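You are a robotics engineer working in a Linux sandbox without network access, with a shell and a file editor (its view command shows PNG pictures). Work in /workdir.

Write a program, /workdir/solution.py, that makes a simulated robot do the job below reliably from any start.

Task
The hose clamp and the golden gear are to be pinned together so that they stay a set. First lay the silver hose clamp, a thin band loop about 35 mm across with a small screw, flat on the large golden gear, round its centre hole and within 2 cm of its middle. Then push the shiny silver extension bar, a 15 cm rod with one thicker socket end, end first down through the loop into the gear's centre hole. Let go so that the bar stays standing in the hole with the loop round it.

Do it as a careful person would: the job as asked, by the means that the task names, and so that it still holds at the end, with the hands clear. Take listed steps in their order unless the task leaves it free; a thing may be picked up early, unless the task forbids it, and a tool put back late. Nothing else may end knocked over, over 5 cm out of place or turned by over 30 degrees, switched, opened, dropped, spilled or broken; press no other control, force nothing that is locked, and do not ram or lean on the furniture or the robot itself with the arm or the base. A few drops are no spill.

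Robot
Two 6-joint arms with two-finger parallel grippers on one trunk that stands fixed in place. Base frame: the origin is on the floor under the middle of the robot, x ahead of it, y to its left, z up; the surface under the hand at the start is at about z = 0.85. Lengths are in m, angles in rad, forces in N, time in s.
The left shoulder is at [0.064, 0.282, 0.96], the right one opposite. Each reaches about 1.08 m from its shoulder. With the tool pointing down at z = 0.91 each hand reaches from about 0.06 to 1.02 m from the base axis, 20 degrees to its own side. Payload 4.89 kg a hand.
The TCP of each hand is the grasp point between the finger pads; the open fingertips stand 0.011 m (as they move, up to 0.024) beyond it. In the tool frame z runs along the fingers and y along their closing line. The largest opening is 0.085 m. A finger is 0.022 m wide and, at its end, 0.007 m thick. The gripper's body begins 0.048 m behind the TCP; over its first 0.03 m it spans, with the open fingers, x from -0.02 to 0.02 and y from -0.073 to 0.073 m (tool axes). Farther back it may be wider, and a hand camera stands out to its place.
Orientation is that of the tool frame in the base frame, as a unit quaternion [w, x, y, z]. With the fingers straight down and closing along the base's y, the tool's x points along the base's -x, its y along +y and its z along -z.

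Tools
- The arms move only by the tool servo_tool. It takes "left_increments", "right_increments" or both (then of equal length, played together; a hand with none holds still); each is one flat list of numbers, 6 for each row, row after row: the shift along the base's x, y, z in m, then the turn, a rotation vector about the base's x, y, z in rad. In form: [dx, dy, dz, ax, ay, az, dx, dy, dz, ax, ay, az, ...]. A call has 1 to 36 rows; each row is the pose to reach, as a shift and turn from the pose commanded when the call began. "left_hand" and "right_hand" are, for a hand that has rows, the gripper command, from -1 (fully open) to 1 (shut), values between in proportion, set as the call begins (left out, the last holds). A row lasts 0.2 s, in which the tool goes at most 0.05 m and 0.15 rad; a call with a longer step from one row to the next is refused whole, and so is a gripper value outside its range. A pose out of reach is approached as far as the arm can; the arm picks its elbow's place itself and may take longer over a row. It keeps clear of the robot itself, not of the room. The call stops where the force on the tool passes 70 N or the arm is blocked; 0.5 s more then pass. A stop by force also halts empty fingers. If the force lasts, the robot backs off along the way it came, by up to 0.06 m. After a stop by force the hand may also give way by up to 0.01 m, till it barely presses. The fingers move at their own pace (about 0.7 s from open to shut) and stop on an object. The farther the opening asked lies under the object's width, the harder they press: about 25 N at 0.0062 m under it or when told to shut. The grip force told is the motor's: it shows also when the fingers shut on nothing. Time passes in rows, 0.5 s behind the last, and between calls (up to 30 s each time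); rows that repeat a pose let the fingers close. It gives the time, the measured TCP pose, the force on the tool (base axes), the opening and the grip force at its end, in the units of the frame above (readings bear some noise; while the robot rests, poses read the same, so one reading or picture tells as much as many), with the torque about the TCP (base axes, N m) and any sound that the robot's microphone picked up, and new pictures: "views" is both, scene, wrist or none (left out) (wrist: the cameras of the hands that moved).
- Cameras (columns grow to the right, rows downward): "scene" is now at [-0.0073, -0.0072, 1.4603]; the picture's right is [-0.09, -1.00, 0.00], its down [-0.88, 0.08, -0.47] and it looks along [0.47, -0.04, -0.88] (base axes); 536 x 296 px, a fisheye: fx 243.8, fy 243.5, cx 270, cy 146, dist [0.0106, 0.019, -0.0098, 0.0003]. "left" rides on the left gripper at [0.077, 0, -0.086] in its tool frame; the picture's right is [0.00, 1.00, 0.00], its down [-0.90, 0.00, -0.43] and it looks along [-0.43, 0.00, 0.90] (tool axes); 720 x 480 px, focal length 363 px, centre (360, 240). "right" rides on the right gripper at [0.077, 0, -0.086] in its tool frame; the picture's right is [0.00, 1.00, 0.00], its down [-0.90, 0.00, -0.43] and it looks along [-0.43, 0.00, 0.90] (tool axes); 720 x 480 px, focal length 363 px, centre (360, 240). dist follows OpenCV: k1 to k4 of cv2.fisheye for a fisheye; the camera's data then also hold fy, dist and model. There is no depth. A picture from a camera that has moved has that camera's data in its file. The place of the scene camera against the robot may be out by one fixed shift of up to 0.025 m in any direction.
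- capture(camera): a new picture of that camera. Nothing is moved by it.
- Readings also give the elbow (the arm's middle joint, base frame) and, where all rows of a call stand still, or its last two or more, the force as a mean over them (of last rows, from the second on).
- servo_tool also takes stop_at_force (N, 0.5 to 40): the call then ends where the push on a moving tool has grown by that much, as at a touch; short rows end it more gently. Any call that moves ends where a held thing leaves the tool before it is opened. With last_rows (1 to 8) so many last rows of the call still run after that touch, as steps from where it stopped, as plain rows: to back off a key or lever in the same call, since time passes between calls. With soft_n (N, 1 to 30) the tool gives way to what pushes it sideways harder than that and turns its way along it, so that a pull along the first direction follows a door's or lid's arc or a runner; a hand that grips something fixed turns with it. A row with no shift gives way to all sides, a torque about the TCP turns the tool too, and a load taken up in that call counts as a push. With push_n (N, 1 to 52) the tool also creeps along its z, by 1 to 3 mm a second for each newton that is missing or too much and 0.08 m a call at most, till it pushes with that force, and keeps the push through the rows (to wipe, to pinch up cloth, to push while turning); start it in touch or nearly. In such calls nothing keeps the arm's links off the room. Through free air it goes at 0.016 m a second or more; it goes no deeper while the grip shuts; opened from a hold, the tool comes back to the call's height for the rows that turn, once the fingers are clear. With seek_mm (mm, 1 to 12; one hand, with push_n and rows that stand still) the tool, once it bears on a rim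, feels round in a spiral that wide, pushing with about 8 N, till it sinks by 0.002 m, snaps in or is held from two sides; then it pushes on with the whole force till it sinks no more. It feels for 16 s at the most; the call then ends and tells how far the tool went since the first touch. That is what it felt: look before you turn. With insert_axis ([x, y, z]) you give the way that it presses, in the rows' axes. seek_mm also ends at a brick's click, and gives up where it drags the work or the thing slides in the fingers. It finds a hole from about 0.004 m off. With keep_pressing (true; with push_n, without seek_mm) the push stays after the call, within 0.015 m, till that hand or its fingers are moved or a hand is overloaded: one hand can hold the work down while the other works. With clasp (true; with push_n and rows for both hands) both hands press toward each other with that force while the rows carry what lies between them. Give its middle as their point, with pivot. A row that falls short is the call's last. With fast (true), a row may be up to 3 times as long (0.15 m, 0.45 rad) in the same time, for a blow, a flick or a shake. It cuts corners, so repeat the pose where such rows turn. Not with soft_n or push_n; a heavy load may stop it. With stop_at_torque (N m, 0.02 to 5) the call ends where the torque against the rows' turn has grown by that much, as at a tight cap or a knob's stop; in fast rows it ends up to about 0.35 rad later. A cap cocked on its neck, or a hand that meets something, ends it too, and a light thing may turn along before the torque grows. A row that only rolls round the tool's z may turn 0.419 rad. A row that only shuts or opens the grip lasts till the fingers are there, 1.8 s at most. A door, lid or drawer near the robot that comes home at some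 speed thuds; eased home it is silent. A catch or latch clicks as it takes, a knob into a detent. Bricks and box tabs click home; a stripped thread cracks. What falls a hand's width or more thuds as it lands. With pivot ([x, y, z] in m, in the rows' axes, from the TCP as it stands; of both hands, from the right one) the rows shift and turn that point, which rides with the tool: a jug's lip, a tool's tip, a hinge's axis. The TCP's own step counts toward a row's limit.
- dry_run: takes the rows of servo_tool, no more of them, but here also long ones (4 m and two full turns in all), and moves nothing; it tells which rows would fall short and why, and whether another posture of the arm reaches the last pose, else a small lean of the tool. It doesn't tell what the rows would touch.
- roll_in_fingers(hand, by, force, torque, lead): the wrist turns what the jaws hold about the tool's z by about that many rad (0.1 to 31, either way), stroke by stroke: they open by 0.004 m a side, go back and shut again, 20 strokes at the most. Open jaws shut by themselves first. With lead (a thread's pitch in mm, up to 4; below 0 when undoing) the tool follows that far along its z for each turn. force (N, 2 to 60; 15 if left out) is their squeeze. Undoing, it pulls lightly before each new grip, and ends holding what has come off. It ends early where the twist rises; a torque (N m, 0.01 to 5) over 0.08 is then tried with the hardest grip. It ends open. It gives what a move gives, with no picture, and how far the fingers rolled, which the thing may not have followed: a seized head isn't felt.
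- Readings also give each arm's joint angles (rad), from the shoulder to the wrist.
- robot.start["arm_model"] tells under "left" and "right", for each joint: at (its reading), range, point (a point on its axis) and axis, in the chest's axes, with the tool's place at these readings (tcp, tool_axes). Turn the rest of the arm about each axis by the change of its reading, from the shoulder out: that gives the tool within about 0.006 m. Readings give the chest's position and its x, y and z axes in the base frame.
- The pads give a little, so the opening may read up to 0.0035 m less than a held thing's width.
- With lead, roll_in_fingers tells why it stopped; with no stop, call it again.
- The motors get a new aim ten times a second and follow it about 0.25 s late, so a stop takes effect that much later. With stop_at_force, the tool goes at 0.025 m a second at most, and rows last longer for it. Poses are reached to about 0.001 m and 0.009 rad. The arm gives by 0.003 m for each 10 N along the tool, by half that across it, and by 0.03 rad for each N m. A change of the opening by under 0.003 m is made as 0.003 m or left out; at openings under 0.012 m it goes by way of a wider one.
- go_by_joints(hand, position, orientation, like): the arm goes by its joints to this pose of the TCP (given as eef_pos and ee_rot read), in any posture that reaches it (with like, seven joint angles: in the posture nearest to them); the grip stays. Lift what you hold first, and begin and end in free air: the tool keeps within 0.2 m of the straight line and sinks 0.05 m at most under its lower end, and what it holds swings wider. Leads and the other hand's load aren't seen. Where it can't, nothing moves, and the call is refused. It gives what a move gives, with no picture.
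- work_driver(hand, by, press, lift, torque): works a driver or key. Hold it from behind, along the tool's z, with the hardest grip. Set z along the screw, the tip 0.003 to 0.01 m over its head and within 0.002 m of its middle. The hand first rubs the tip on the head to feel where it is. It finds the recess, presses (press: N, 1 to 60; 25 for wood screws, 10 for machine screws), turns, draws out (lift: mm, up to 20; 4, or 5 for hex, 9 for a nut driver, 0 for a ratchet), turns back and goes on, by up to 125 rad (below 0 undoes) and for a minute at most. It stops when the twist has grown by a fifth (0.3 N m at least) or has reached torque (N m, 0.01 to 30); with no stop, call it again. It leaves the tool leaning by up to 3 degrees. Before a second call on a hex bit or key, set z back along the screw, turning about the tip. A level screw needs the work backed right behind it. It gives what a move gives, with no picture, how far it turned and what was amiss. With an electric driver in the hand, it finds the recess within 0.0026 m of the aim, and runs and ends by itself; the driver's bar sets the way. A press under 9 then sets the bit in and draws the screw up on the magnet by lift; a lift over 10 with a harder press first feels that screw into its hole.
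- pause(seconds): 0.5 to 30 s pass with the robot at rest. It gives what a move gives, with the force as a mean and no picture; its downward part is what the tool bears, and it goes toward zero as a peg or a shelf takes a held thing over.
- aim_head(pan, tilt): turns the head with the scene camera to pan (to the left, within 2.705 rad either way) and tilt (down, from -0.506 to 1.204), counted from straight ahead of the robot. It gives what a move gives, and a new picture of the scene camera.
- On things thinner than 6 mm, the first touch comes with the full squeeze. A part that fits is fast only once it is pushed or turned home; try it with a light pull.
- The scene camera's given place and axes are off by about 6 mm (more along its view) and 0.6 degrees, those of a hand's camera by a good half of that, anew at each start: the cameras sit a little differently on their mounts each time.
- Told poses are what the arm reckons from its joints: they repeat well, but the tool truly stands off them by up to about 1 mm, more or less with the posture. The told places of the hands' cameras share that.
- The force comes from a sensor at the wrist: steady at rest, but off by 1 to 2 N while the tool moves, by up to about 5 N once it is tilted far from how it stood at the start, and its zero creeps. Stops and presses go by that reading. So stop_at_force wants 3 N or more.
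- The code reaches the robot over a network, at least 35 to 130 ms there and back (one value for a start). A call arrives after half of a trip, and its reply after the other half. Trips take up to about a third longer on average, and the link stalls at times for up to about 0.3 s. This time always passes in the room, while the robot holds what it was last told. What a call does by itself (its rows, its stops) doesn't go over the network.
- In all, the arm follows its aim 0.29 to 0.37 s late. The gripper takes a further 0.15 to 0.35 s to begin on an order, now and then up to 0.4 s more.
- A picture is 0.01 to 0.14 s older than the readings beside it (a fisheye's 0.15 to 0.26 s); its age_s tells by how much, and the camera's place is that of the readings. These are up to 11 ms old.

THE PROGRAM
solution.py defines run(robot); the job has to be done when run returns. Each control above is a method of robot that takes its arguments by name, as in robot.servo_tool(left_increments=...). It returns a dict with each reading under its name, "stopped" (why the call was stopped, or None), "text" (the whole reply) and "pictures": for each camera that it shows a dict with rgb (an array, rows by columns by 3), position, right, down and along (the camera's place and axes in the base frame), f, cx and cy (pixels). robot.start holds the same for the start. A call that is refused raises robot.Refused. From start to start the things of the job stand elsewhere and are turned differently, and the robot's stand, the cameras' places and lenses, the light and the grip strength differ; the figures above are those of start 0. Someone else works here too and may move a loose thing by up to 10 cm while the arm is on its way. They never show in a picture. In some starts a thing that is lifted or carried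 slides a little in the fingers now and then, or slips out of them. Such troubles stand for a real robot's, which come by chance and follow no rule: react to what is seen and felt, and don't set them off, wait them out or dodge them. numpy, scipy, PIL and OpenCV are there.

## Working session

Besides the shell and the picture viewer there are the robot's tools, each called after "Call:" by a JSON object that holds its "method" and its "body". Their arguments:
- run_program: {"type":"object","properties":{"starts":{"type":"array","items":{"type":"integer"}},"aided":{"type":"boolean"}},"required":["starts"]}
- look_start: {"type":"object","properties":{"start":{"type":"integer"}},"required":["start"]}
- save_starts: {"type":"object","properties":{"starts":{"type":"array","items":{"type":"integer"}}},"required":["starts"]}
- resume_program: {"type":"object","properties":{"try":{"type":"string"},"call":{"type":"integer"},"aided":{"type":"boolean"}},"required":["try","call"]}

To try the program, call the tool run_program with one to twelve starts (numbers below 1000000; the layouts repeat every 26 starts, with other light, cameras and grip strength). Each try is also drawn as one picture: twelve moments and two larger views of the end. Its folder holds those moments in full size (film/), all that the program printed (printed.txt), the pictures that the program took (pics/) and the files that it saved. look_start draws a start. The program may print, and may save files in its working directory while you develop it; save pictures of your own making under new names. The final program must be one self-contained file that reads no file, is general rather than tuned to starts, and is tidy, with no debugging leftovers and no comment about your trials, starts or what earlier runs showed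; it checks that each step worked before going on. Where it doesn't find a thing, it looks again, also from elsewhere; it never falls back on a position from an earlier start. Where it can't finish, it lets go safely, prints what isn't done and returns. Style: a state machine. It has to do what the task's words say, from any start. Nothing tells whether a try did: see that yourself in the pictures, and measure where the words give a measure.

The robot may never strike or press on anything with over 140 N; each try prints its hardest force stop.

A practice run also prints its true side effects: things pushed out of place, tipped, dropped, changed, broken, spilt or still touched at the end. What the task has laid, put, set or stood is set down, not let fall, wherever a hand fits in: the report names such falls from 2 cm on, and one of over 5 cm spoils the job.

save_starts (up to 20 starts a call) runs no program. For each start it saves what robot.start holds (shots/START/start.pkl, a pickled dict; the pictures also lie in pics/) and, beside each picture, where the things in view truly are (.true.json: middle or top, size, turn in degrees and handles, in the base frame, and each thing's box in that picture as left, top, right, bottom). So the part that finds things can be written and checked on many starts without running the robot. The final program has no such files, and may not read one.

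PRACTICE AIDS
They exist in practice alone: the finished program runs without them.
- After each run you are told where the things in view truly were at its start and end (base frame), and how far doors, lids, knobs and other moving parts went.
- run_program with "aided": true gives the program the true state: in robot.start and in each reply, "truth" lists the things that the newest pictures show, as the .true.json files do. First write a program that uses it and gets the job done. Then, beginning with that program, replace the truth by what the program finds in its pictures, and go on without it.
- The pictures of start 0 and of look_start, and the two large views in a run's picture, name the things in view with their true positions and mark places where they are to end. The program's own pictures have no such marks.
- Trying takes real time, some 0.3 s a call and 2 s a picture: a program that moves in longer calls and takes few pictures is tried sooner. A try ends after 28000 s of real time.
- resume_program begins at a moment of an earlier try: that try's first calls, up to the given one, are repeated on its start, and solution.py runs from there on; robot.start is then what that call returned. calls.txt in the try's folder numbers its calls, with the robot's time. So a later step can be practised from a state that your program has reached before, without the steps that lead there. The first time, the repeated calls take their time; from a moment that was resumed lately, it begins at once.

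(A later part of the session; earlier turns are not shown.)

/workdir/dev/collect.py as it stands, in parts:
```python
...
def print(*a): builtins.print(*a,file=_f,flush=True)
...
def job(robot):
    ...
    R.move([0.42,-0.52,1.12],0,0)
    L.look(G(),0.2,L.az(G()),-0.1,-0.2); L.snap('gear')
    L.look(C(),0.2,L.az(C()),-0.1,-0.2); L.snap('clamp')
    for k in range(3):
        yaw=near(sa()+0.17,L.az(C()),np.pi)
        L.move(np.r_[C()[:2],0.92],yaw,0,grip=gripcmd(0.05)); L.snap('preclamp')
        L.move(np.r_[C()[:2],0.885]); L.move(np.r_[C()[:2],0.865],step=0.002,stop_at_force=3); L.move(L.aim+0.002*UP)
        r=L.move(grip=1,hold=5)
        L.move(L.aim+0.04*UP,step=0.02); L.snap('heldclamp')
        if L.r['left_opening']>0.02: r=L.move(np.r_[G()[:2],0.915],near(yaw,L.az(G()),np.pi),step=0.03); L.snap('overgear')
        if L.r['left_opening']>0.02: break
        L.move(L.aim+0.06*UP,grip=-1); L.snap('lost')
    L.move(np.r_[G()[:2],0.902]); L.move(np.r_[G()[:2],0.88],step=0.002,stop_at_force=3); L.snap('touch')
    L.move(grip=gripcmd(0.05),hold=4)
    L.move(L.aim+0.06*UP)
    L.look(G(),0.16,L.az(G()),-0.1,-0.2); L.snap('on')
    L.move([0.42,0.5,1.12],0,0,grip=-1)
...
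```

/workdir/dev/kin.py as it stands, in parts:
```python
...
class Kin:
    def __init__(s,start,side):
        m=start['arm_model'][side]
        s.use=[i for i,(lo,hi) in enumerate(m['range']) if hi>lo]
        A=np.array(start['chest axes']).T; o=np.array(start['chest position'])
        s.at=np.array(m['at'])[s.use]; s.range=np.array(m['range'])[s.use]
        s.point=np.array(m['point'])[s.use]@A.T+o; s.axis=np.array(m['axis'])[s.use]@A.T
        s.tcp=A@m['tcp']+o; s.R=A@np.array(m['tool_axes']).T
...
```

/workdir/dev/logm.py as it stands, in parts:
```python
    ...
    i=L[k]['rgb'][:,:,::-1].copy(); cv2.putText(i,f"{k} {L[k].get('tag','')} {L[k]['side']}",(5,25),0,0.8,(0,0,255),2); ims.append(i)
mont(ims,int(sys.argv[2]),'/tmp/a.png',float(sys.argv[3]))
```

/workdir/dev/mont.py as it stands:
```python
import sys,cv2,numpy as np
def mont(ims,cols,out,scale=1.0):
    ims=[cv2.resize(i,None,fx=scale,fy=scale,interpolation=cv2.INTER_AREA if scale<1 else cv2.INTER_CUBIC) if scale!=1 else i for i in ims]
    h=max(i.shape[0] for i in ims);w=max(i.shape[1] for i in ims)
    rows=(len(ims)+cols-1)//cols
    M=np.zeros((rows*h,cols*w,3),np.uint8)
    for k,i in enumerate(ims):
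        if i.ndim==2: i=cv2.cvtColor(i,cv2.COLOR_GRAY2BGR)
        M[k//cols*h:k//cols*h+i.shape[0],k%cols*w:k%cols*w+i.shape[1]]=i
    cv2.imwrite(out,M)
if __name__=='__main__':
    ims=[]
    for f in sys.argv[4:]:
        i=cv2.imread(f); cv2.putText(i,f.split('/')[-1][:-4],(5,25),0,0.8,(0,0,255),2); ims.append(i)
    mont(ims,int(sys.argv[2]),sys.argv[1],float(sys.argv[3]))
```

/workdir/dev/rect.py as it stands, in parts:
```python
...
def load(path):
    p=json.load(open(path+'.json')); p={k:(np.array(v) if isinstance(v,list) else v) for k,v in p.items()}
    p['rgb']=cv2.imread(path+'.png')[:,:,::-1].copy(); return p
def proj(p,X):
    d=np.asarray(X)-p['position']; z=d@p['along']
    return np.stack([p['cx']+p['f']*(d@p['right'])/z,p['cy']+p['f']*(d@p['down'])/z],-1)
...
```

```bash
cd /workdir; cat > dev/data.py <<'E'
import pickle,glob,numpy as np,cv2,sys
sys.path.insert(0,'/workdir/dev')
from mont import mont
def runs(pats=('007_start2','007_start3','008_*')):
    out={}
    for p in pats:
        for d in sorted(glob.glob('/workdir/runs/'+p)):
            out[d.split('/')[-1]]=pickle.load(open(d+'/log.pkl','rb'))
    return out
def tr(p,k):
    n={'C':'35 mm hose clamp','G':'golden primary gear','B':'extension bar'}[k]
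    for t in p['truth'] or []:
        if t['name']==n: return t
E
cat > /tmp/t.py <<'E'
import sys; sys.path.insert(0,'dev')
from data import *; from rect import proj
ims=[]
for n,L in runs().items():
    for tag,h,dz in (('heldclamp',80,None),('touch',110,0),('on',110,0),('bar18',130,0.012),('side18',90,0.03),('sideend',90,0.03)):
        p=[q for q in L if q['tag']==tag][-1]
        X=np.array(tr(p,'C')['centre'])+[0,0,dz or 0]
        u,v=proj(p,X); im=cv2.getRectSubPix(p['rgb'][:,:,::-1].copy(),(2*h,2*h),(float(u),float(max(v,h))))
        im=cv2.resize(im,(240,240),interpolation=cv2.INTER_CUBIC); cv2.putText(im,n[9:],(2,14),0,0.5,(0,0,255),1); ims.append(im)
mont(ims[:48],6,'/tmp/a.png')
E
python3 /tmp/t.py
```

```text
(no output)
```

View /tmp/a.png

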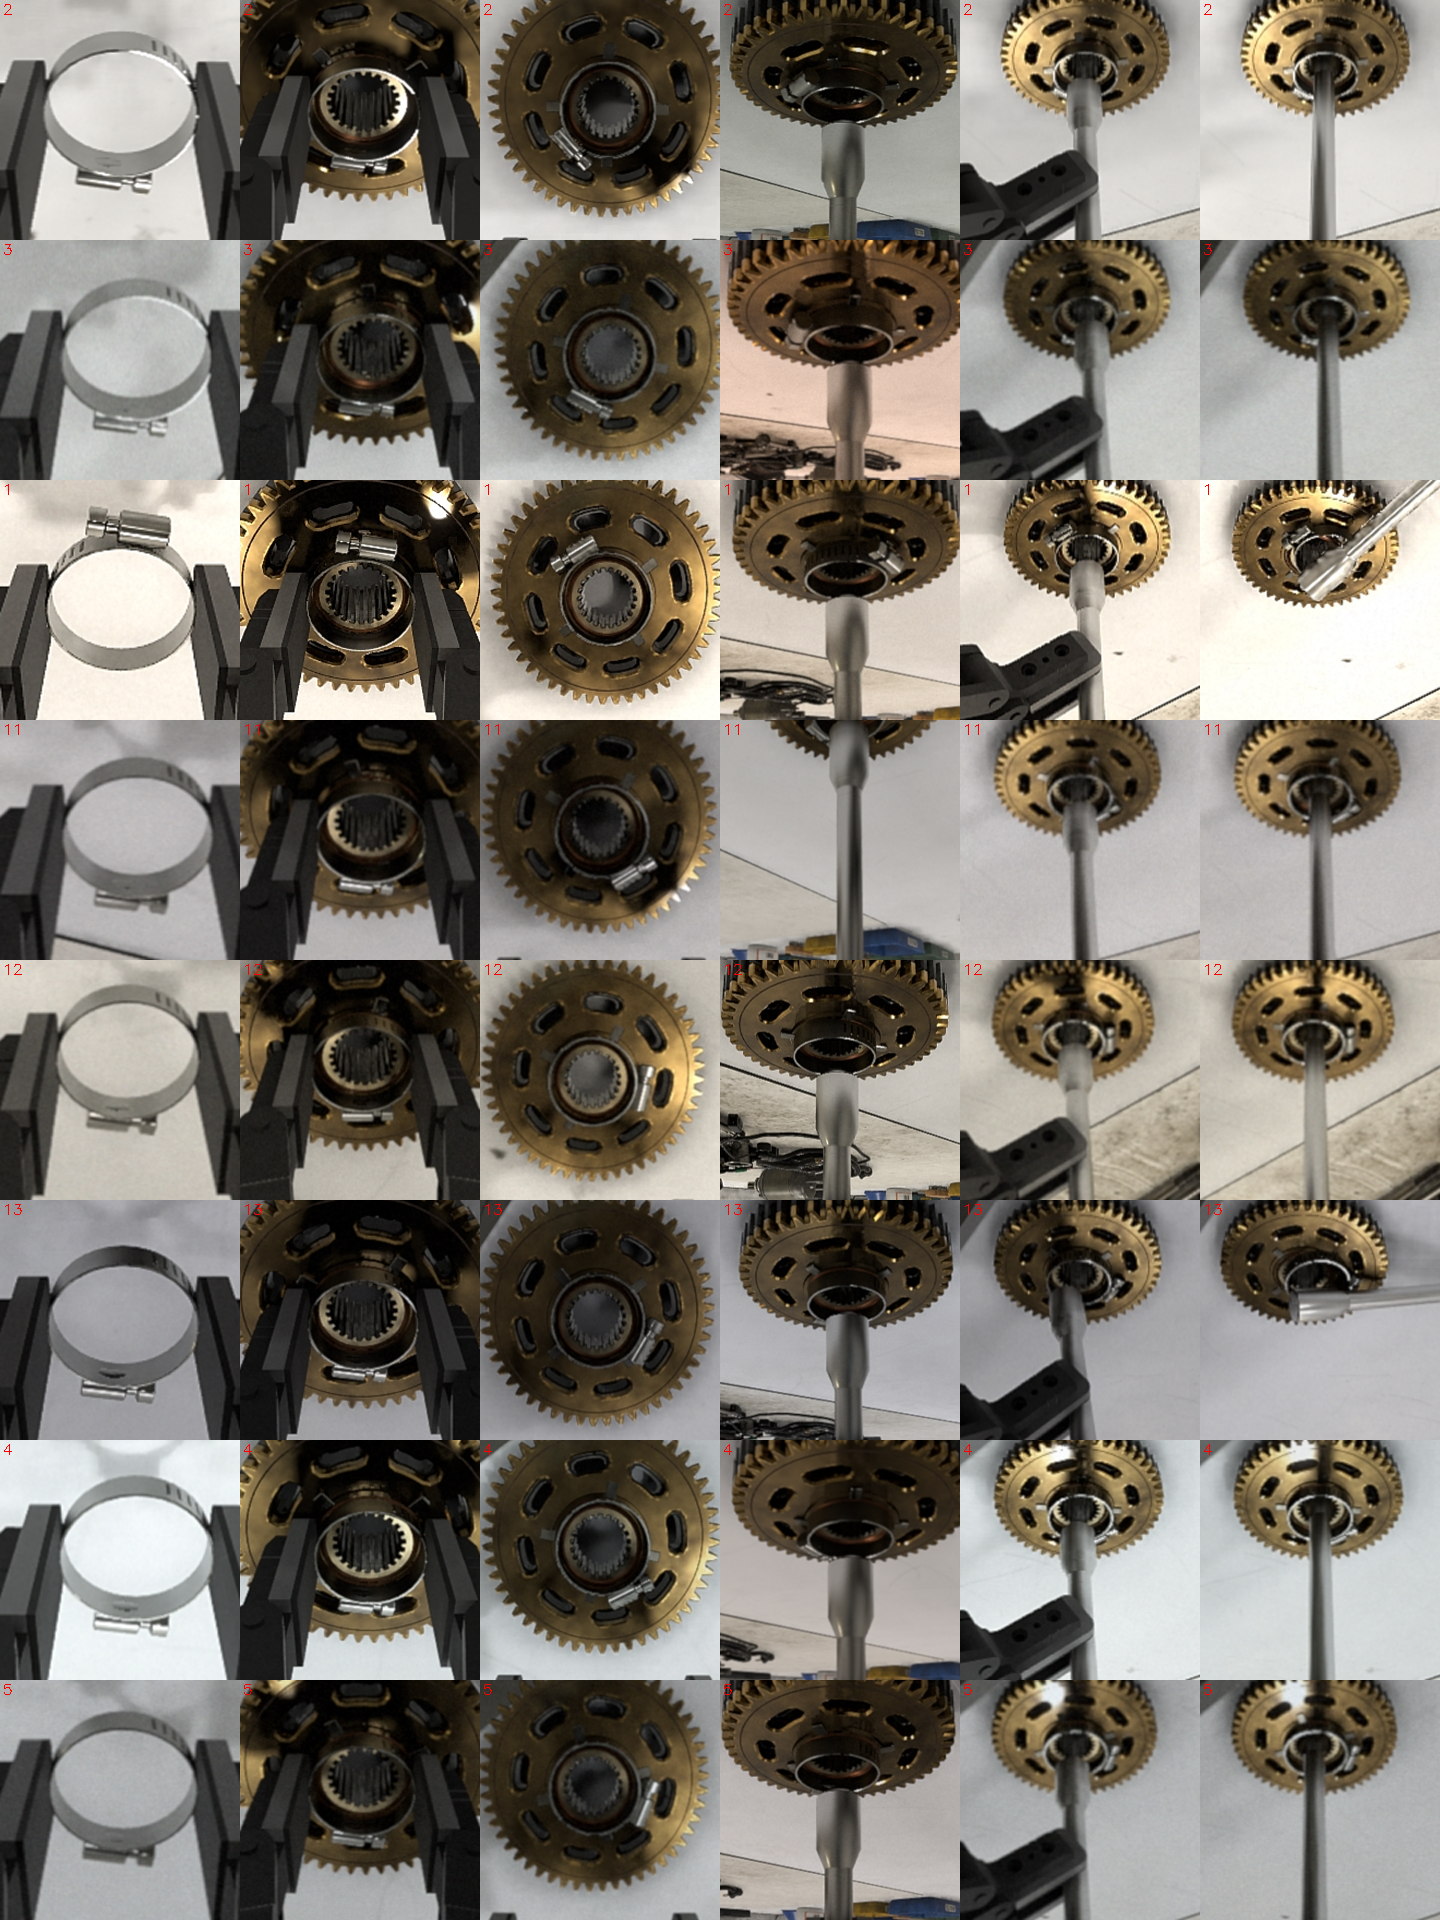

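```bash
cd /workdir; cat > /tmp/t.py <<'E'
import sys; sys.path.insert(0,'dev')
from data import *; from rect import *
from scipy.optimize import minimize
L=pickle.load(open('runs/004_start0/log.pkl','rb'))
def polar(p,c,rs,n=960):
    a=np.arange(n)*2*np.pi/n
    X=np.stack(np.broadcast_arrays(c[0]+rs[:,None]*np.cos(a),c[1]+rs[:,None]*np.sin(a),c[2]),-1)
    uv=proj(p,X).astype(np.float32)-0.5
    return cv2.remap(p['rgb'].astype(np.float32),uv[...,0],uv[...,1],cv2.INTER_CUBIC)
ims=[]
for p in (L[0],L[5]):
  def gold(P): return (P[...,0]-P[...,2])/(P[...,0]+P[...,2]+20)
  res=[]
  for N in range(44,53):
    f=lambda c: -np.abs(np.fft.rfft(gold(polar(p,[c[0]/1000,c[1]/1000,0.871],np.arange(0.043,0.046,0.0005))).mean(0))[N])
    g=min(((f((545+i,67+j)),545+i,67+j) for i in np.arange(-3,3.1,0.5) for j in np.arange(-3,3.1,0.5)))
    r=minimize(f,g[1:],method='Nelder-Mead',options=dict(initial_simplex=np.array(g[1:])+[[0,0],[.2,0],[0,.2]])); res.append((r.fun,N,r.x))
  res.sort(key=lambda t:t[0]); print(res[:3])
  c=np.r_[res[0][2]/1000,0.871]
  P=polar(p,c,np.arange(0.048,0.009,-0.0001),1440)
  ims.append(P[:,:,::-1].clip(0,255).astype(np.uint8).copy())
  prof=np.log(P.mean(2)+10).mean(1); rs=np.arange(0.048,0.009,-0.0001)[:len(prof)]
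  print([round(rs[i]*1000,1) for i in range(3,len(prof)-3) if prof[i]==prof[i-3:i+4].min()])
for im in ims:
    for r in range(10,48,2): y=int((48-r)*10); cv2.line(im,(0,y),(15,y),(0,0,255),1); cv2.putText(im,str(r),(17,y+4),0,0.35,(0,0,255),1)
mont([(np.clip(i*1.6,0,255)).astype(np.uint8) for i in ims[:1]],1,'/tmp/a.png')
E
python3 /tmp/t.py
```

```text
[(np.float64(-69.0421371459961), 48, array([544.06414226,  68.60212755])), (np.float64(-44.15684509277344), 49, array([542.76654875,  68.91924285])), (np.float64(-35.83425521850586), 47, array([543.12021987,  67.28576436]))]
[np.float64(47.5), np.float64(41.2), np.float64(39.6), np.float64(38.1), np.float64(37.3), np.float64(35.1), np.float64(31.8), np.float64(27.2), np.float64(24.8), np.float64(19.4), np.float64(17.1), np.float64(15.6), np.float64(11.8), np.float64(10.6)]
[(np.float64(-35.5286865234375), 48, array([543.63362695,  67.87047971])), (np.float64(-23.21968650817871), 49, array([542.32532787,  67.08991423])), (np.float64(-20.8095760345459), 47, array([545.22427578,  68.24028082]))]
[np.float64(39.8), np.float64(36.2), np.float64(31.3), np.float64(23.9), np.float64(16.1), np.float64(10.2)]
```

View /tmp/a.png

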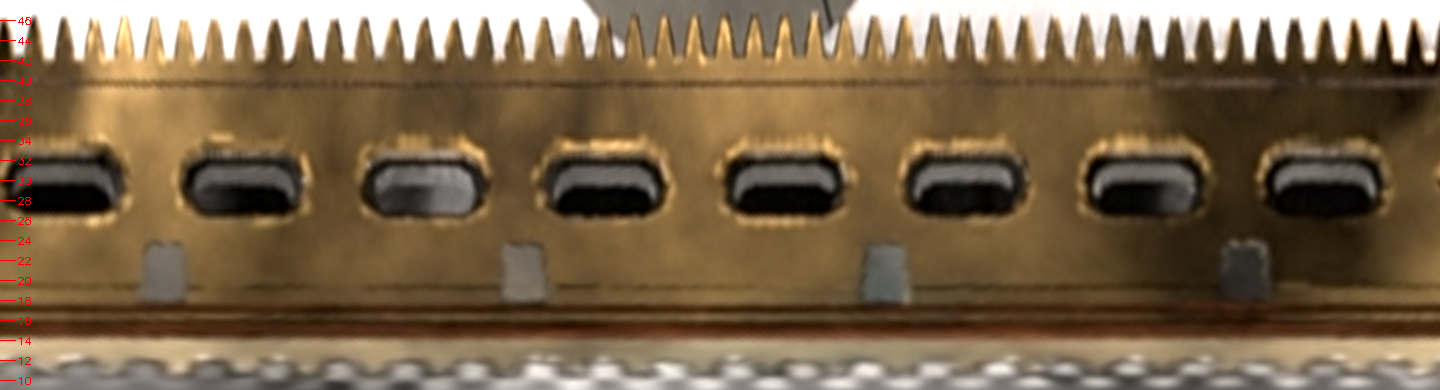

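```bash
cd /workdir; mkdir -p src; cat > src/a_head.py <<'E'
"""Pins the hose clamp to the golden gear with the extension bar.

The clamp is laid round the gear's centre hole. The bar is then taken with a leaning hand, turned
upright and lowered, socket end first, into the hole while both hand cameras watch it.
"""
import itertools
from collections import Counter, namedtuple
from functools import cached_property

import cv2
import numpy as np
from scipy.spatial.transform import Rotation

UP = np.array([0.0, 0.0, 1.0])
BENCH = 0.85

GEAR_HEIGHT = 0.021
GEAR_RADIUS = 0.0463
CLAMP_HEIGHT = 0.0082
CLAMP_RADIUS = 0.0172
BAR_LENGTH = 0.150
SOCKET_RADIUS = 0.0092
SHAFT_RADIUS = 0.0059


# ---------------------------------------------------------------- geometry

def unit(vector):
    return vector / np.linalg.norm(vector, axis=-1, keepdims=True)


def turn(rotation_vector):
    return Rotation.from_rotvec(rotation_vector).as_matrix()


def turn_between(start, end):
    return Rotation.from_matrix(end @ start.T).as_rotvec()


def heading(angle):
    return np.stack([np.cos(angle), np.sin(angle), np.zeros_like(angle)], axis=-1)


def bearing(vector):
    return float(np.arctan2(vector[1], vector[0]))


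def nearest_angle(angle, reference, period=2 * np.pi):
    return angle - period * round((angle - reference) / period)


def at_height(point, height):
    return np.array([point[0], point[1], height])


def apart(first, second):
    """The level distance between two points."""
    return float(np.hypot(*(first[:2] - second[:2])))


def grid(*axes):
    return np.array(list(itertools.product(*axes)), dtype=float)


def span(half, step):
    count = int(round(half / step))
    return np.arange(-count, count + 1) * step


def climb(score, guesses, steps, starts=4, halvings=4):
    """Maximises score, which rates rows of parameters, from the best few of the guesses."""
    steps = np.array(steps, dtype=float)
    rated = np.concatenate([score(part) for part in np.array_split(guesses, len(guesses) // 2000 + 1)])
    stencil = grid(*[(0, -1, 1) if step else (0,) for step in steps])
    results = []
    for _ in range(starts):
        best = guesses[np.argmax(rated)]
        rated[(np.abs(guesses - best) <= 2.5 * steps + 1e-9).all(axis=1)] = -np.inf
        for level in range(halvings + 1):
            for _ in range(8):
                trials = best + stencil * steps / 2 ** level
                values = score(trials)
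                winner = np.argmax(values)
                best, value = trials[winner], values[winner]
                if winner == 0:
                    break
        results.append((float(value), best))
    return max(results, key=lambda result: result[0])

E
cat > src/b_view.py <<'E'

# ---------------------------------------------------------------- pictures

def blur(image, sigma):
    return cv2.GaussianBlur(image, (0, 0), sigma)


def disc(radius):
    return cv2.getStructuringElement(cv2.MORPH_ELLIPSE, (2 * radius + 1, 2 * radius + 1))


class View:
    """A hand camera's picture, with the camera's place and maps of the edges in it."""

    ZOOM = 2

    def __init__(self, picture):
        self.rgb = np.asarray(picture["rgb"], dtype=np.float32)
        self.position = np.array(picture["position"], dtype=float)
        self.axes = np.array([picture["right"], picture["down"], picture["along"]], dtype=float)
        self.focal = picture["f"]
        self.centre = np.array([picture["cx"], picture["cy"]], dtype=float)

    def project(self, points):
        local = (points - self.position) @ self.axes.T
        return self.centre + self.focal * local[..., :2] / np.maximum(local[..., 2:], 1e-3)

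    def shows(self, points):
        pixels = self.project(points)
        return ((pixels > 2) & (pixels < np.array(self.rgb.shape[1::-1]) - 2)).all(axis=-1)

    def sample(self, image, pixels):
        places = (pixels * (image.shape[0] / self.rgb.shape[0]) - 0.5).astype(np.float32)
        return cv2.remap(image, places, None, cv2.INTER_LINEAR)

    def sight_axes(self, point):
        """Rows: the directions across the line of sight to the point, and the one along it."""
        along = unit(point - self.position)
        across = unit(np.cross(self.axes[1], along))
        return np.array([across, np.cross(along, across), along])

    @cached_property
    def white(self):
        """The colour of the bench top, which is the brightest wide surface in sight."""
        pixels = self.rgb[::4, ::4].reshape(-1, 3)
        brightness = pixels.sum(axis=1)
        return np.median(pixels[brightness >= np.percentile(brightness, 75)], axis=0)

    @cached_property
    def levels(self):
        big = cv2.resize(self.rgb / self.white, None, fx=self.ZOOM, fy=self.ZOOM, interpolation=cv2.INTER_CUBIC)
        return np.log(np.maximum(big, 0) + 0.08)

    @cached_property
    def edges(self):
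        """Edge strength, scaled to the strongest edge nearby, as a vector at twice the edge's angle."""
        grey = blur(self.levels.mean(axis=2), 1.2)
        tint = blur(self.levels[..., 0] - self.levels[..., 2], 1.6)
        field, energy = 0, 0
        for channel in (grey, 0.7 * tint):
            gx, gy = (cv2.Sobel(channel, cv2.CV_32F, *order, scale=self.ZOOM / 8) for order in ((1, 0), (0, 1)))
            field = field + np.dstack([gx * gx - gy * gy, 2 * gx * gy])
            energy = energy + gx * gx + gy * gy
        return field / (blur(cv2.dilate(energy, disc(4)), 2.0) + 0.025 ** 2)[..., None]

    @cached_property
    def soft_edges(self):
        return blur(self.edges, 2.0)

    def along_lines(self, field, points, tangents):
        """How well a field agrees with each of these short pieces of line."""
        pixels = self.project(points)
        step = self.project(points + 2e-4 * tangents) - pixels
        dx, dy = step[..., 0], step[..., 1]
        found = self.sample(field, pixels)
        return (found[..., 0] * (dy * dy - dx * dx) - found[..., 1] * 2 * dx * dy) / (dx * dx + dy * dy + 1e-12)

E
cat > src/c_gear.py <<'E'

# ---------------------------------------------------------------- the gear

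def gear_pattern():
    """Points and tangents along the flanks of the 48 teeth and round the 8 slots of the gear's top."""
    points, tangents = [], []
    for tooth in np.arange(48) * np.pi / 24:
        out, side = heading(tooth), heading(tooth + np.pi / 2)
        for sign, radius in itertools.product((-1, 1), (0.0432, 0.0450)):
            points.append(radius * out + sign * (FL0 + FL1 * (0.0441 - radius)) * side)
            tangents.append(unit(out - sign * FL1 * side))
    for slot in np.arange(8) * np.pi / 4 + SLP:
        for radius, offset in itertools.product((SL0, SL1), np.linspace(-0.14, 0.14, 5)):
            points.append(radius * heading(slot + offset))
            tangents.append(heading(slot + offset + np.pi / 2))
        for offset in (-SLA, SLA):
            points.append((SL0 + SL1) / 2 * heading(slot + offset))
            tangents.append(heading(slot + offset))
    return np.array(points), np.array(tangents)

FL0, FL1, SL0, SL1, SLA, SLP = 0.0013, 0.33, 0.0265, 0.0328, 0.262, 0.0
GEAR_POINTS, GEAR_TANGENTS = gear_pattern()


def spun(vectors, angles):
    cos, sin = np.cos(angles)[:, None], np.sin(angles)[:, None]
    x, y = vectors[:, 0], vectors[:, 1]
    return np.stack([cos * x - sin * y, sin * x + cos * y, 0 * cos * x], axis=-1)


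def fit_gear(view, guess, reach=0.006):
    """The middle of the gear's top, near the guess, and how well the picture bears it out."""
    axes = view.sight_axes(guess)
    seen = view.shows(guess + GEAR_POINTS).mean()

    def rate(field, rows, every=1):
        points = (guess + rows[:, :3] @ axes)[:, None] + spun(GEAR_POINTS[::every], rows[:, 3])
        return view.along_lines(field, points, spun(GEAR_TANGENTS[::every], rows[:, 3])).mean(axis=1)

    shifts = span(reach, 0.001)
    guesses = grid(shifts, shifts, (-0.003, 0.003), np.arange(24) * np.pi / 96)
    _, rough = climb(lambda rows: rate(view.soft_edges, rows, 3), guesses, (0.0005, 0.0005, 0.002, 0.016), 6, 0)
    value, best = climb(lambda rows: rate(view.edges, rows), rough[None], (0.0004, 0.0004, 0.0015, 0.008), 1)
    return guess + best[:3] @ axes, value / max(seen, 0.5), best[3]

E
cat > dev/mod.py <<'E'
import glob,types
def load(files=None):
    m=types.ModuleType('m'); src=''.join(open(f).read() for f in sorted(glob.glob('/workdir/src/*.py')))
    exec(compile(src,'src','exec'),m.__dict__); return m
E
cat > dev/t_gear.py <<'E'
import sys,time; sys.path.insert(0,'/workdir/dev')
from data import *; import mod; m=mod.load()
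out={}
for n,L in runs(('004*','007_start2','007_start3','008_*')).items():
    G=np.r_[tr(L[2],'G')['centre'][:2],0.871]; s=n[4:]; res=[]
    for p in L:
        if p['tag'] in('gear','overgear','touch','on','bar18','bar3','side','side3','sideready','side18','sideend'):
            v=m.View(p); t=time.time(); g,val,ph=m.fit_gear(v,G); t=time.time()-t
            res.append((p,g,val,ph)); s+=f" | {p['tag'][:6]} {val:.2f} {np.degrees(ph)%45:.0f} "+','.join('%.1f'%x for x in p['R'].T@(g-G)*1000)
    print(s,round(t,1)); out[n]=(G,res)
pickle.dump(out,open('/tmp/gearfits.pkl','wb'))
E
python3 dev/t_gear.py
```

```text
start0 | gear 0.61 16 1.7,0.7,0.2 | gear 0.52 16 1.4,0.9,-0.6 | gear 0.47 16 3.0,-0.4,-0.5 | gear 0.46 16 3.3,0.9,-2.0 | gear 0.35 16 2.9,0.7,-0.9 | gear 0.43 16 2.0,-0.1,-0.7 | touch 0.31 16 3.8,0.1,-1.5 | on 0.59 16 1.9,0.7,-0.5 | on 0.45 16 3.7,0.8,-2.7 | on 0.29 16 3.2,0.8,-1.2 | side 0.38 16 3.3,0.5,-1.8 | bar3 0.31 17 3.0,-2.1,-7.0 | side3 0.34 16 3.4,0.4,-2.3 0.2
start2 | gear 0.57 42 3.3,1.0,-2.9 | overge 0.25 42 4.5,1.1,-3.5 | touch 0.30 42 4.4,0.8,-3.0 | on 0.53 42 3.0,0.9,-3.9 | sidere 0.43 42 4.5,1.1,-2.7 | bar18 0.32 43 0.2,-0.9,-2.0 | side18 0.39 42 4.7,1.1,-3.4 | sideen 0.41 42 4.6,1.1,-3.1 0.1
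start3 | gear 0.63 4 -1.2,2.3,1.0 | overge 0.27 4 -1.6,3.1,1.9 | touch 0.28 4 -2.4,3.2,2.8 | on 0.60 4 -0.8,2.6,-0.3 | sidere 0.38 4 0.2,2.2,1.4 | bar18 0.25 42 1.3,1.0,-9.5 | side18 0.33 4 0.6,2.3,0.4 | sideen 0.35 4 0.3,2.2,1.2 0.1
start1 | gear 0.47 15 2.5,1.2,1.7 | overge 0.28 15 -0.4,0.3,5.2 | touch 0.32 15 -1.0,0.3,5.4 | on 0.46 15 2.1,0.9,1.8 | sidere 0.45 15 3.8,1.6,2.2 | bar18 0.28 15 2.1,4.5,-1.7 | side18 0.38 15 4.1,1.6,2.5 | sideen 0.38 15 4.5,1.7,2.1 0.2
start11 | gear 0.58 9 1.4,2.4,0.0 | overge 0.20 10 0.3,3.5,0.5 | touch 0.32 9 1.4,3.4,-0.1 | on 0.55 9 1.3,2.3,-0.7 | sidere 0.33 10 2.2,2.4,0.8 | bar18 0.34 9 1.4,2.5,3.0 | side18 0.27 10 2.2,2.6,0.4 | sideen 0.29 10 2.2,2.4,0.5 0.1
start12 | gear 0.58 4 -2.3,0.7,6.7 | overge 0.27 4 -2.3,1.7,8.7 | touch 0.27 4 -2.5,1.4,9.0 | on 0.55 4 -2.8,0.1,6.6 | sidere 0.40 4 -1.9,-0.1,6.6 | bar18 0.33 4 1.6,-1.8,-0.9 | side18 0.30 4 -2.1,-0.1,7.2 | sideen 0.34 4 -2.0,-0.1,7.1 0.2
start13 | gear 0.57 8 -1.0,1.9,-1.8 | overge 0.24 7 -0.4,0.8,-1.6 | touch 0.30 7 -0.7,0.6,-1.1 | on 0.54 8 -1.0,1.7,-2.3 | sidere 0.44 7 0.1,2.3,-0.1 | bar18 0.31 8 -1.1,1.8,-2.2 | side18 0.38 7 0.6,2.2,-1.4 | sideen 0.40 7 0.4,2.3,-0.9 0.2
start4 | gear 0.54 21 2.3,2.6,-2.8 | overge 0.23 20 1.1,3.4,-0.6 | touch 0.29 20 3.3,3.0,-3.3 | on 0.54 21 2.6,2.7,-2.7 | sidere 0.46 21 3.1,2.5,-4.0 | bar18 0.28 21 1.7,1.8,-7.2 | side18 0.38 21 3.1,2.6,-4.2 | sideen 0.41 21 3.2,2.5,-4.2 0.1
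start5 | gear 0.59 44 3.0,1.2,3.3 | overge 0.28 44 0.8,0.8,3.6 | touch 0.28 44 0.8,0.5,4.1 | on 0.56 44 2.8,0.9,3.4 | sidere 0.37 44 4.1,1.0,4.4 | bar18 0.32 44 3.1,-1.4,-2.9 | side18 0.28 44 4.3,1.0,4.1 | sideen 0.31 44 4.4,1.0,3.6 0.2
start6 | gear 0.50 34 -2.1,-2.7,-2.4 | overge 0.25 34 -1.0,-0.3,-1.0 | touch 0.25 42 -1.1,-0.4,-0.7 | on 0.52 34 -2.2,-2.4,-1.9 | sidere 0.45 34 -1.8,-2.7,-1.7 | bar18 0.31 35 4.4,0.9,-4.0 | side18 0.38 35 -1.5,-2.6,-2.3 | sideen 0.42 34 -1.6,-2.6,-1.9 0.1
start7 | gear 0.57 6 5.5,0.3,-7.4 | overge 0.23 6 2.2,0.6,-4.3 | touch 0.28 43 4.6,0.4,-6.3 | on 0.56 6 5.4,0.2,-7.3 | sidere 0.41 6 6.9,-0.3,-7.7 | bar18 0.32 6 2.5,-1.5,-5.0 | side18 0.33 6 7.3,0.0,-7.5 | sideen 0.36 6 6.9,-0.2,-7.0 0.2
start8 | gear 0.58 34 -0.4,-0.2,2.4 | overge 0.32 34 0.8,0.2,2.2 | touch 0.31 34 0.5,0.1,2.8 | on 0.55 34 -0.3,-0.2,2.2 | sidere 0.48 33 0.8,-0.1,3.5 | bar18 0.29 34 2.8,1.9,2.0 | side18 0.42 33 1.1,0.0,2.9 | sideen 0.42 33 1.1,0.1,3.1 0.1
```

```bash
cd /workdir && ls && ls src dev runs && cat src/*.py
```

```text
dev
pics
runs
shots
solution.py
src
start0
summ.py
dev:
collect.py
data.py
kin.py
lib0.py
lib1.py
lib2.py
logm.py
mod.py
mont.py
rect.py
t_gear.py

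runs:
003_start0
004_start0
005_start0
007_start1
007_start2
007_start3
008_start1
008_start11
008_start12
008_start13
008_start4
008_start5
008_start6
008_start7
008_start8

src:
a_head.py
b_view.py
c_gear.py
"""Pins the hose clamp to the golden gear with the extension bar.

The clamp is laid round the gear's centre hole. The bar is then taken with a leaning hand, turned
upright and lowered, socket end first, into the hole while both hand cameras watch it.
"""
import itertools
from collections import Counter, namedtuple
from functools import cached_property

import cv2
import numpy as np
from scipy.spatial.transform import Rotation

UP = np.array([0.0, 0.0, 1.0])
BENCH = 0.85

GEAR_HEIGHT = 0.021
GEAR_RADIUS = 0.0463
CLAMP_HEIGHT = 0.0082
CLAMP_RADIUS = 0.0172
BAR_LENGTH = 0.150
SOCKET_RADIUS = 0.0092
SHAFT_RADIUS = 0.0059


# ---------------------------------------------------------------- geometry

def unit(vector):
    return vector / np.linalg.norm(vector, axis=-1, keepdims=True)


def turn(rotation_vector):
    return Rotation.from_rotvec(rotation_vector).as_matrix()


def turn_between(start, end):
    return Rotation.from_matrix(end @ start.T).as_rotvec()


def heading(angle):
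    return np.stack([np.cos(angle), np.sin(angle), np.zeros_like(angle)], axis=-1)


def bearing(vector):
    return float(np.arctan2(vector[1], vector[0]))


def nearest_angle(angle, reference, period=2 * np.pi):
    return angle - period * round((angle - reference) / period)


def at_height(point, height):
    return np.array([point[0], point[1], height])


def apart(first, second):
    """The level distance between two points."""
    return float(np.hypot(*(first[:2] - second[:2])))


def grid(*axes):
    return np.array(list(itertools.product(*axes)), dtype=float)


def span(half, step):
    count = int(round(half / step))
    return np.arange(-count, count + 1) * step


def climb(score, guesses, steps, starts=4, halvings=4):
    """Maximises score, which rates rows of parameters, from the best few of the guesses."""
    steps = np.array(steps, dtype=float)
    rated = np.concatenate([score(part) for part in np.array_split(guesses, len(guesses) // 2000 + 1)])
    stencil = grid(*[(0, -1, 1) if step else (0,) for step in steps])
    results = []
    for _ in range(starts):
        best = guesses[np.argmax(rated)]
        rated[(np.abs(guesses - best) <= 2.5 * steps + 1e-9).all(axis=1)] = -np.inf
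        for level in range(halvings + 1):
            for _ in range(8):
                trials = best + stencil * steps / 2 ** level
                values = score(trials)
                winner = np.argmax(values)
                best, value = trials[winner], values[winner]
                if winner == 0:
                    break
        results.append((float(value), best))
    return max(results, key=lambda result: result[0])


# ---------------------------------------------------------------- pictures

def blur(image, sigma):
    return cv2.GaussianBlur(image, (0, 0), sigma)


def disc(radius):
    return cv2.getStructuringElement(cv2.MORPH_ELLIPSE, (2 * radius + 1, 2 * radius + 1))


class View:
    """A hand camera's picture, with the camera's place and maps of the edges in it."""

    ZOOM = 2

    def __init__(self, picture):
        self.rgb = np.asarray(picture["rgb"], dtype=np.float32)
        self.position = np.array(picture["position"], dtype=float)
        self.axes = np.array([picture["right"], picture["down"], picture["along"]], dtype=float)
        self.focal = picture["f"]
        self.centre = np.array([picture["cx"], picture["cy"]], dtype=float)

    def project(self, points):
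        local = (points - self.position) @ self.axes.T
        return self.centre + self.focal * local[..., :2] / np.maximum(local[..., 2:], 1e-3)

    def shows(self, points):
        pixels = self.project(points)
        return ((pixels > 2) & (pixels < np.array(self.rgb.shape[1::-1]) - 2)).all(axis=-1)

    def sample(self, image, pixels):
        places = (pixels * (image.shape[0] / self.rgb.shape[0]) - 0.5).astype(np.float32)
        return cv2.remap(image, places, None, cv2.INTER_LINEAR)

    def sight_axes(self, point):
        """Rows: the directions across the line of sight to the point, and the one along it."""
        along = unit(point - self.position)
        across = unit(np.cross(self.axes[1], along))
        return np.array([across, np.cross(along, across), along])

    @cached_property
    def white(self):
        """The colour of the bench top, which is the brightest wide surface in sight."""
        pixels = self.rgb[::4, ::4].reshape(-1, 3)
        brightness = pixels.sum(axis=1)
        return np.median(pixels[brightness >= np.percentile(brightness, 75)], axis=0)

    @cached_property
    def levels(self):
        big = cv2.resize(self.rgb / self.white, None, fx=self.ZOOM, fy=self.ZOOM, interpolation=cv2.INTER_CUBIC)
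        return np.log(np.maximum(big, 0) + 0.08)

    @cached_property
    def edges(self):
        """Edge strength, scaled to the strongest edge nearby, as a vector at twice the edge's angle."""
        grey = blur(self.levels.mean(axis=2), 1.2)
        tint = blur(self.levels[..., 0] - self.levels[..., 2], 1.6)
        field, energy = 0, 0
        for channel in (grey, 0.7 * tint):
            gx, gy = (cv2.Sobel(channel, cv2.CV_32F, *order, scale=self.ZOOM / 8) for order in ((1, 0), (0, 1)))
            field = field + np.dstack([gx * gx - gy * gy, 2 * gx * gy])
            energy = energy + gx * gx + gy * gy
        return field / (blur(cv2.dilate(energy, disc(4)), 2.0) + 0.025 ** 2)[..., None]

    @cached_property
    def soft_edges(self):
        return blur(self.edges, 2.0)

    def along_lines(self, field, points, tangents):
        """How well a field agrees with each of these short pieces of line."""
        pixels = self.project(points)
        step = self.project(points + 2e-4 * tangents) - pixels
        dx, dy = step[..., 0], step[..., 1]
        found = self.sample(field, pixels)
        return (found[..., 0] * (dy * dy - dx * dx) - found[..., 1] * 2 * dx * dy) / (dx * dx + dy * dy + 1e-12)


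# ---------------------------------------------------------------- the gear

def gear_pattern():
    """Points and tangents along the flanks of the 48 teeth and round the 8 slots of the gear's top."""
    points, tangents = [], []
    for tooth in np.arange(48) * np.pi / 24:
        out, side = heading(tooth), heading(tooth + np.pi / 2)
        for sign, radius in itertools.product((-1, 1), (0.0432, 0.0450)):
            points.append(radius * out + sign * (FL0 + FL1 * (0.0441 - radius)) * side)
            tangents.append(unit(out - sign * FL1 * side))
    for slot in np.arange(8) * np.pi / 4 + SLP:
        for radius, offset in itertools.product((SL0, SL1), np.linspace(-0.14, 0.14, 5)):
            points.append(radius * heading(slot + offset))
            tangents.append(heading(slot + offset + np.pi / 2))
        for offset in (-SLA, SLA):
            points.append((SL0 + SL1) / 2 * heading(slot + offset))
            tangents.append(heading(slot + offset))
    return np.array(points), np.array(tangents)

FL0, FL1, SL0, SL1, SLA, SLP = 0.0013, 0.33, 0.0265, 0.0328, 0.262, 0.0
GEAR_POINTS, GEAR_TANGENTS = gear_pattern()


def spun(vectors, angles):
    cos, sin = np.cos(angles)[:, None], np.sin(angles)[:, None]
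    x, y = vectors[:, 0], vectors[:, 1]
    return np.stack([cos * x - sin * y, sin * x + cos * y, 0 * cos * x], axis=-1)


def fit_gear(view, guess, reach=0.006):
    """The middle of the gear's top, near the guess, and how well the picture bears it out."""
    axes = view.sight_axes(guess)
    seen = view.shows(guess + GEAR_POINTS).mean()

    def rate(field, rows, every=1):
        points = (guess + rows[:, :3] @ axes)[:, None] + spun(GEAR_POINTS[::every], rows[:, 3])
        return view.along_lines(field, points, spun(GEAR_TANGENTS[::every], rows[:, 3])).mean(axis=1)

    shifts = span(reach, 0.001)
    guesses = grid(shifts, shifts, (-0.003, 0.003), np.arange(24) * np.pi / 96)
    _, rough = climb(lambda rows: rate(view.soft_edges, rows, 3), guesses, (0.0005, 0.0005, 0.002, 0.016), 6, 0)
    value, best = climb(lambda rows: rate(view.edges, rows), rough[None], (0.0004, 0.0004, 0.0015, 0.008), 1)
    return guess + best[:3] @ axes, value / max(seen, 0.5), best[3]
```

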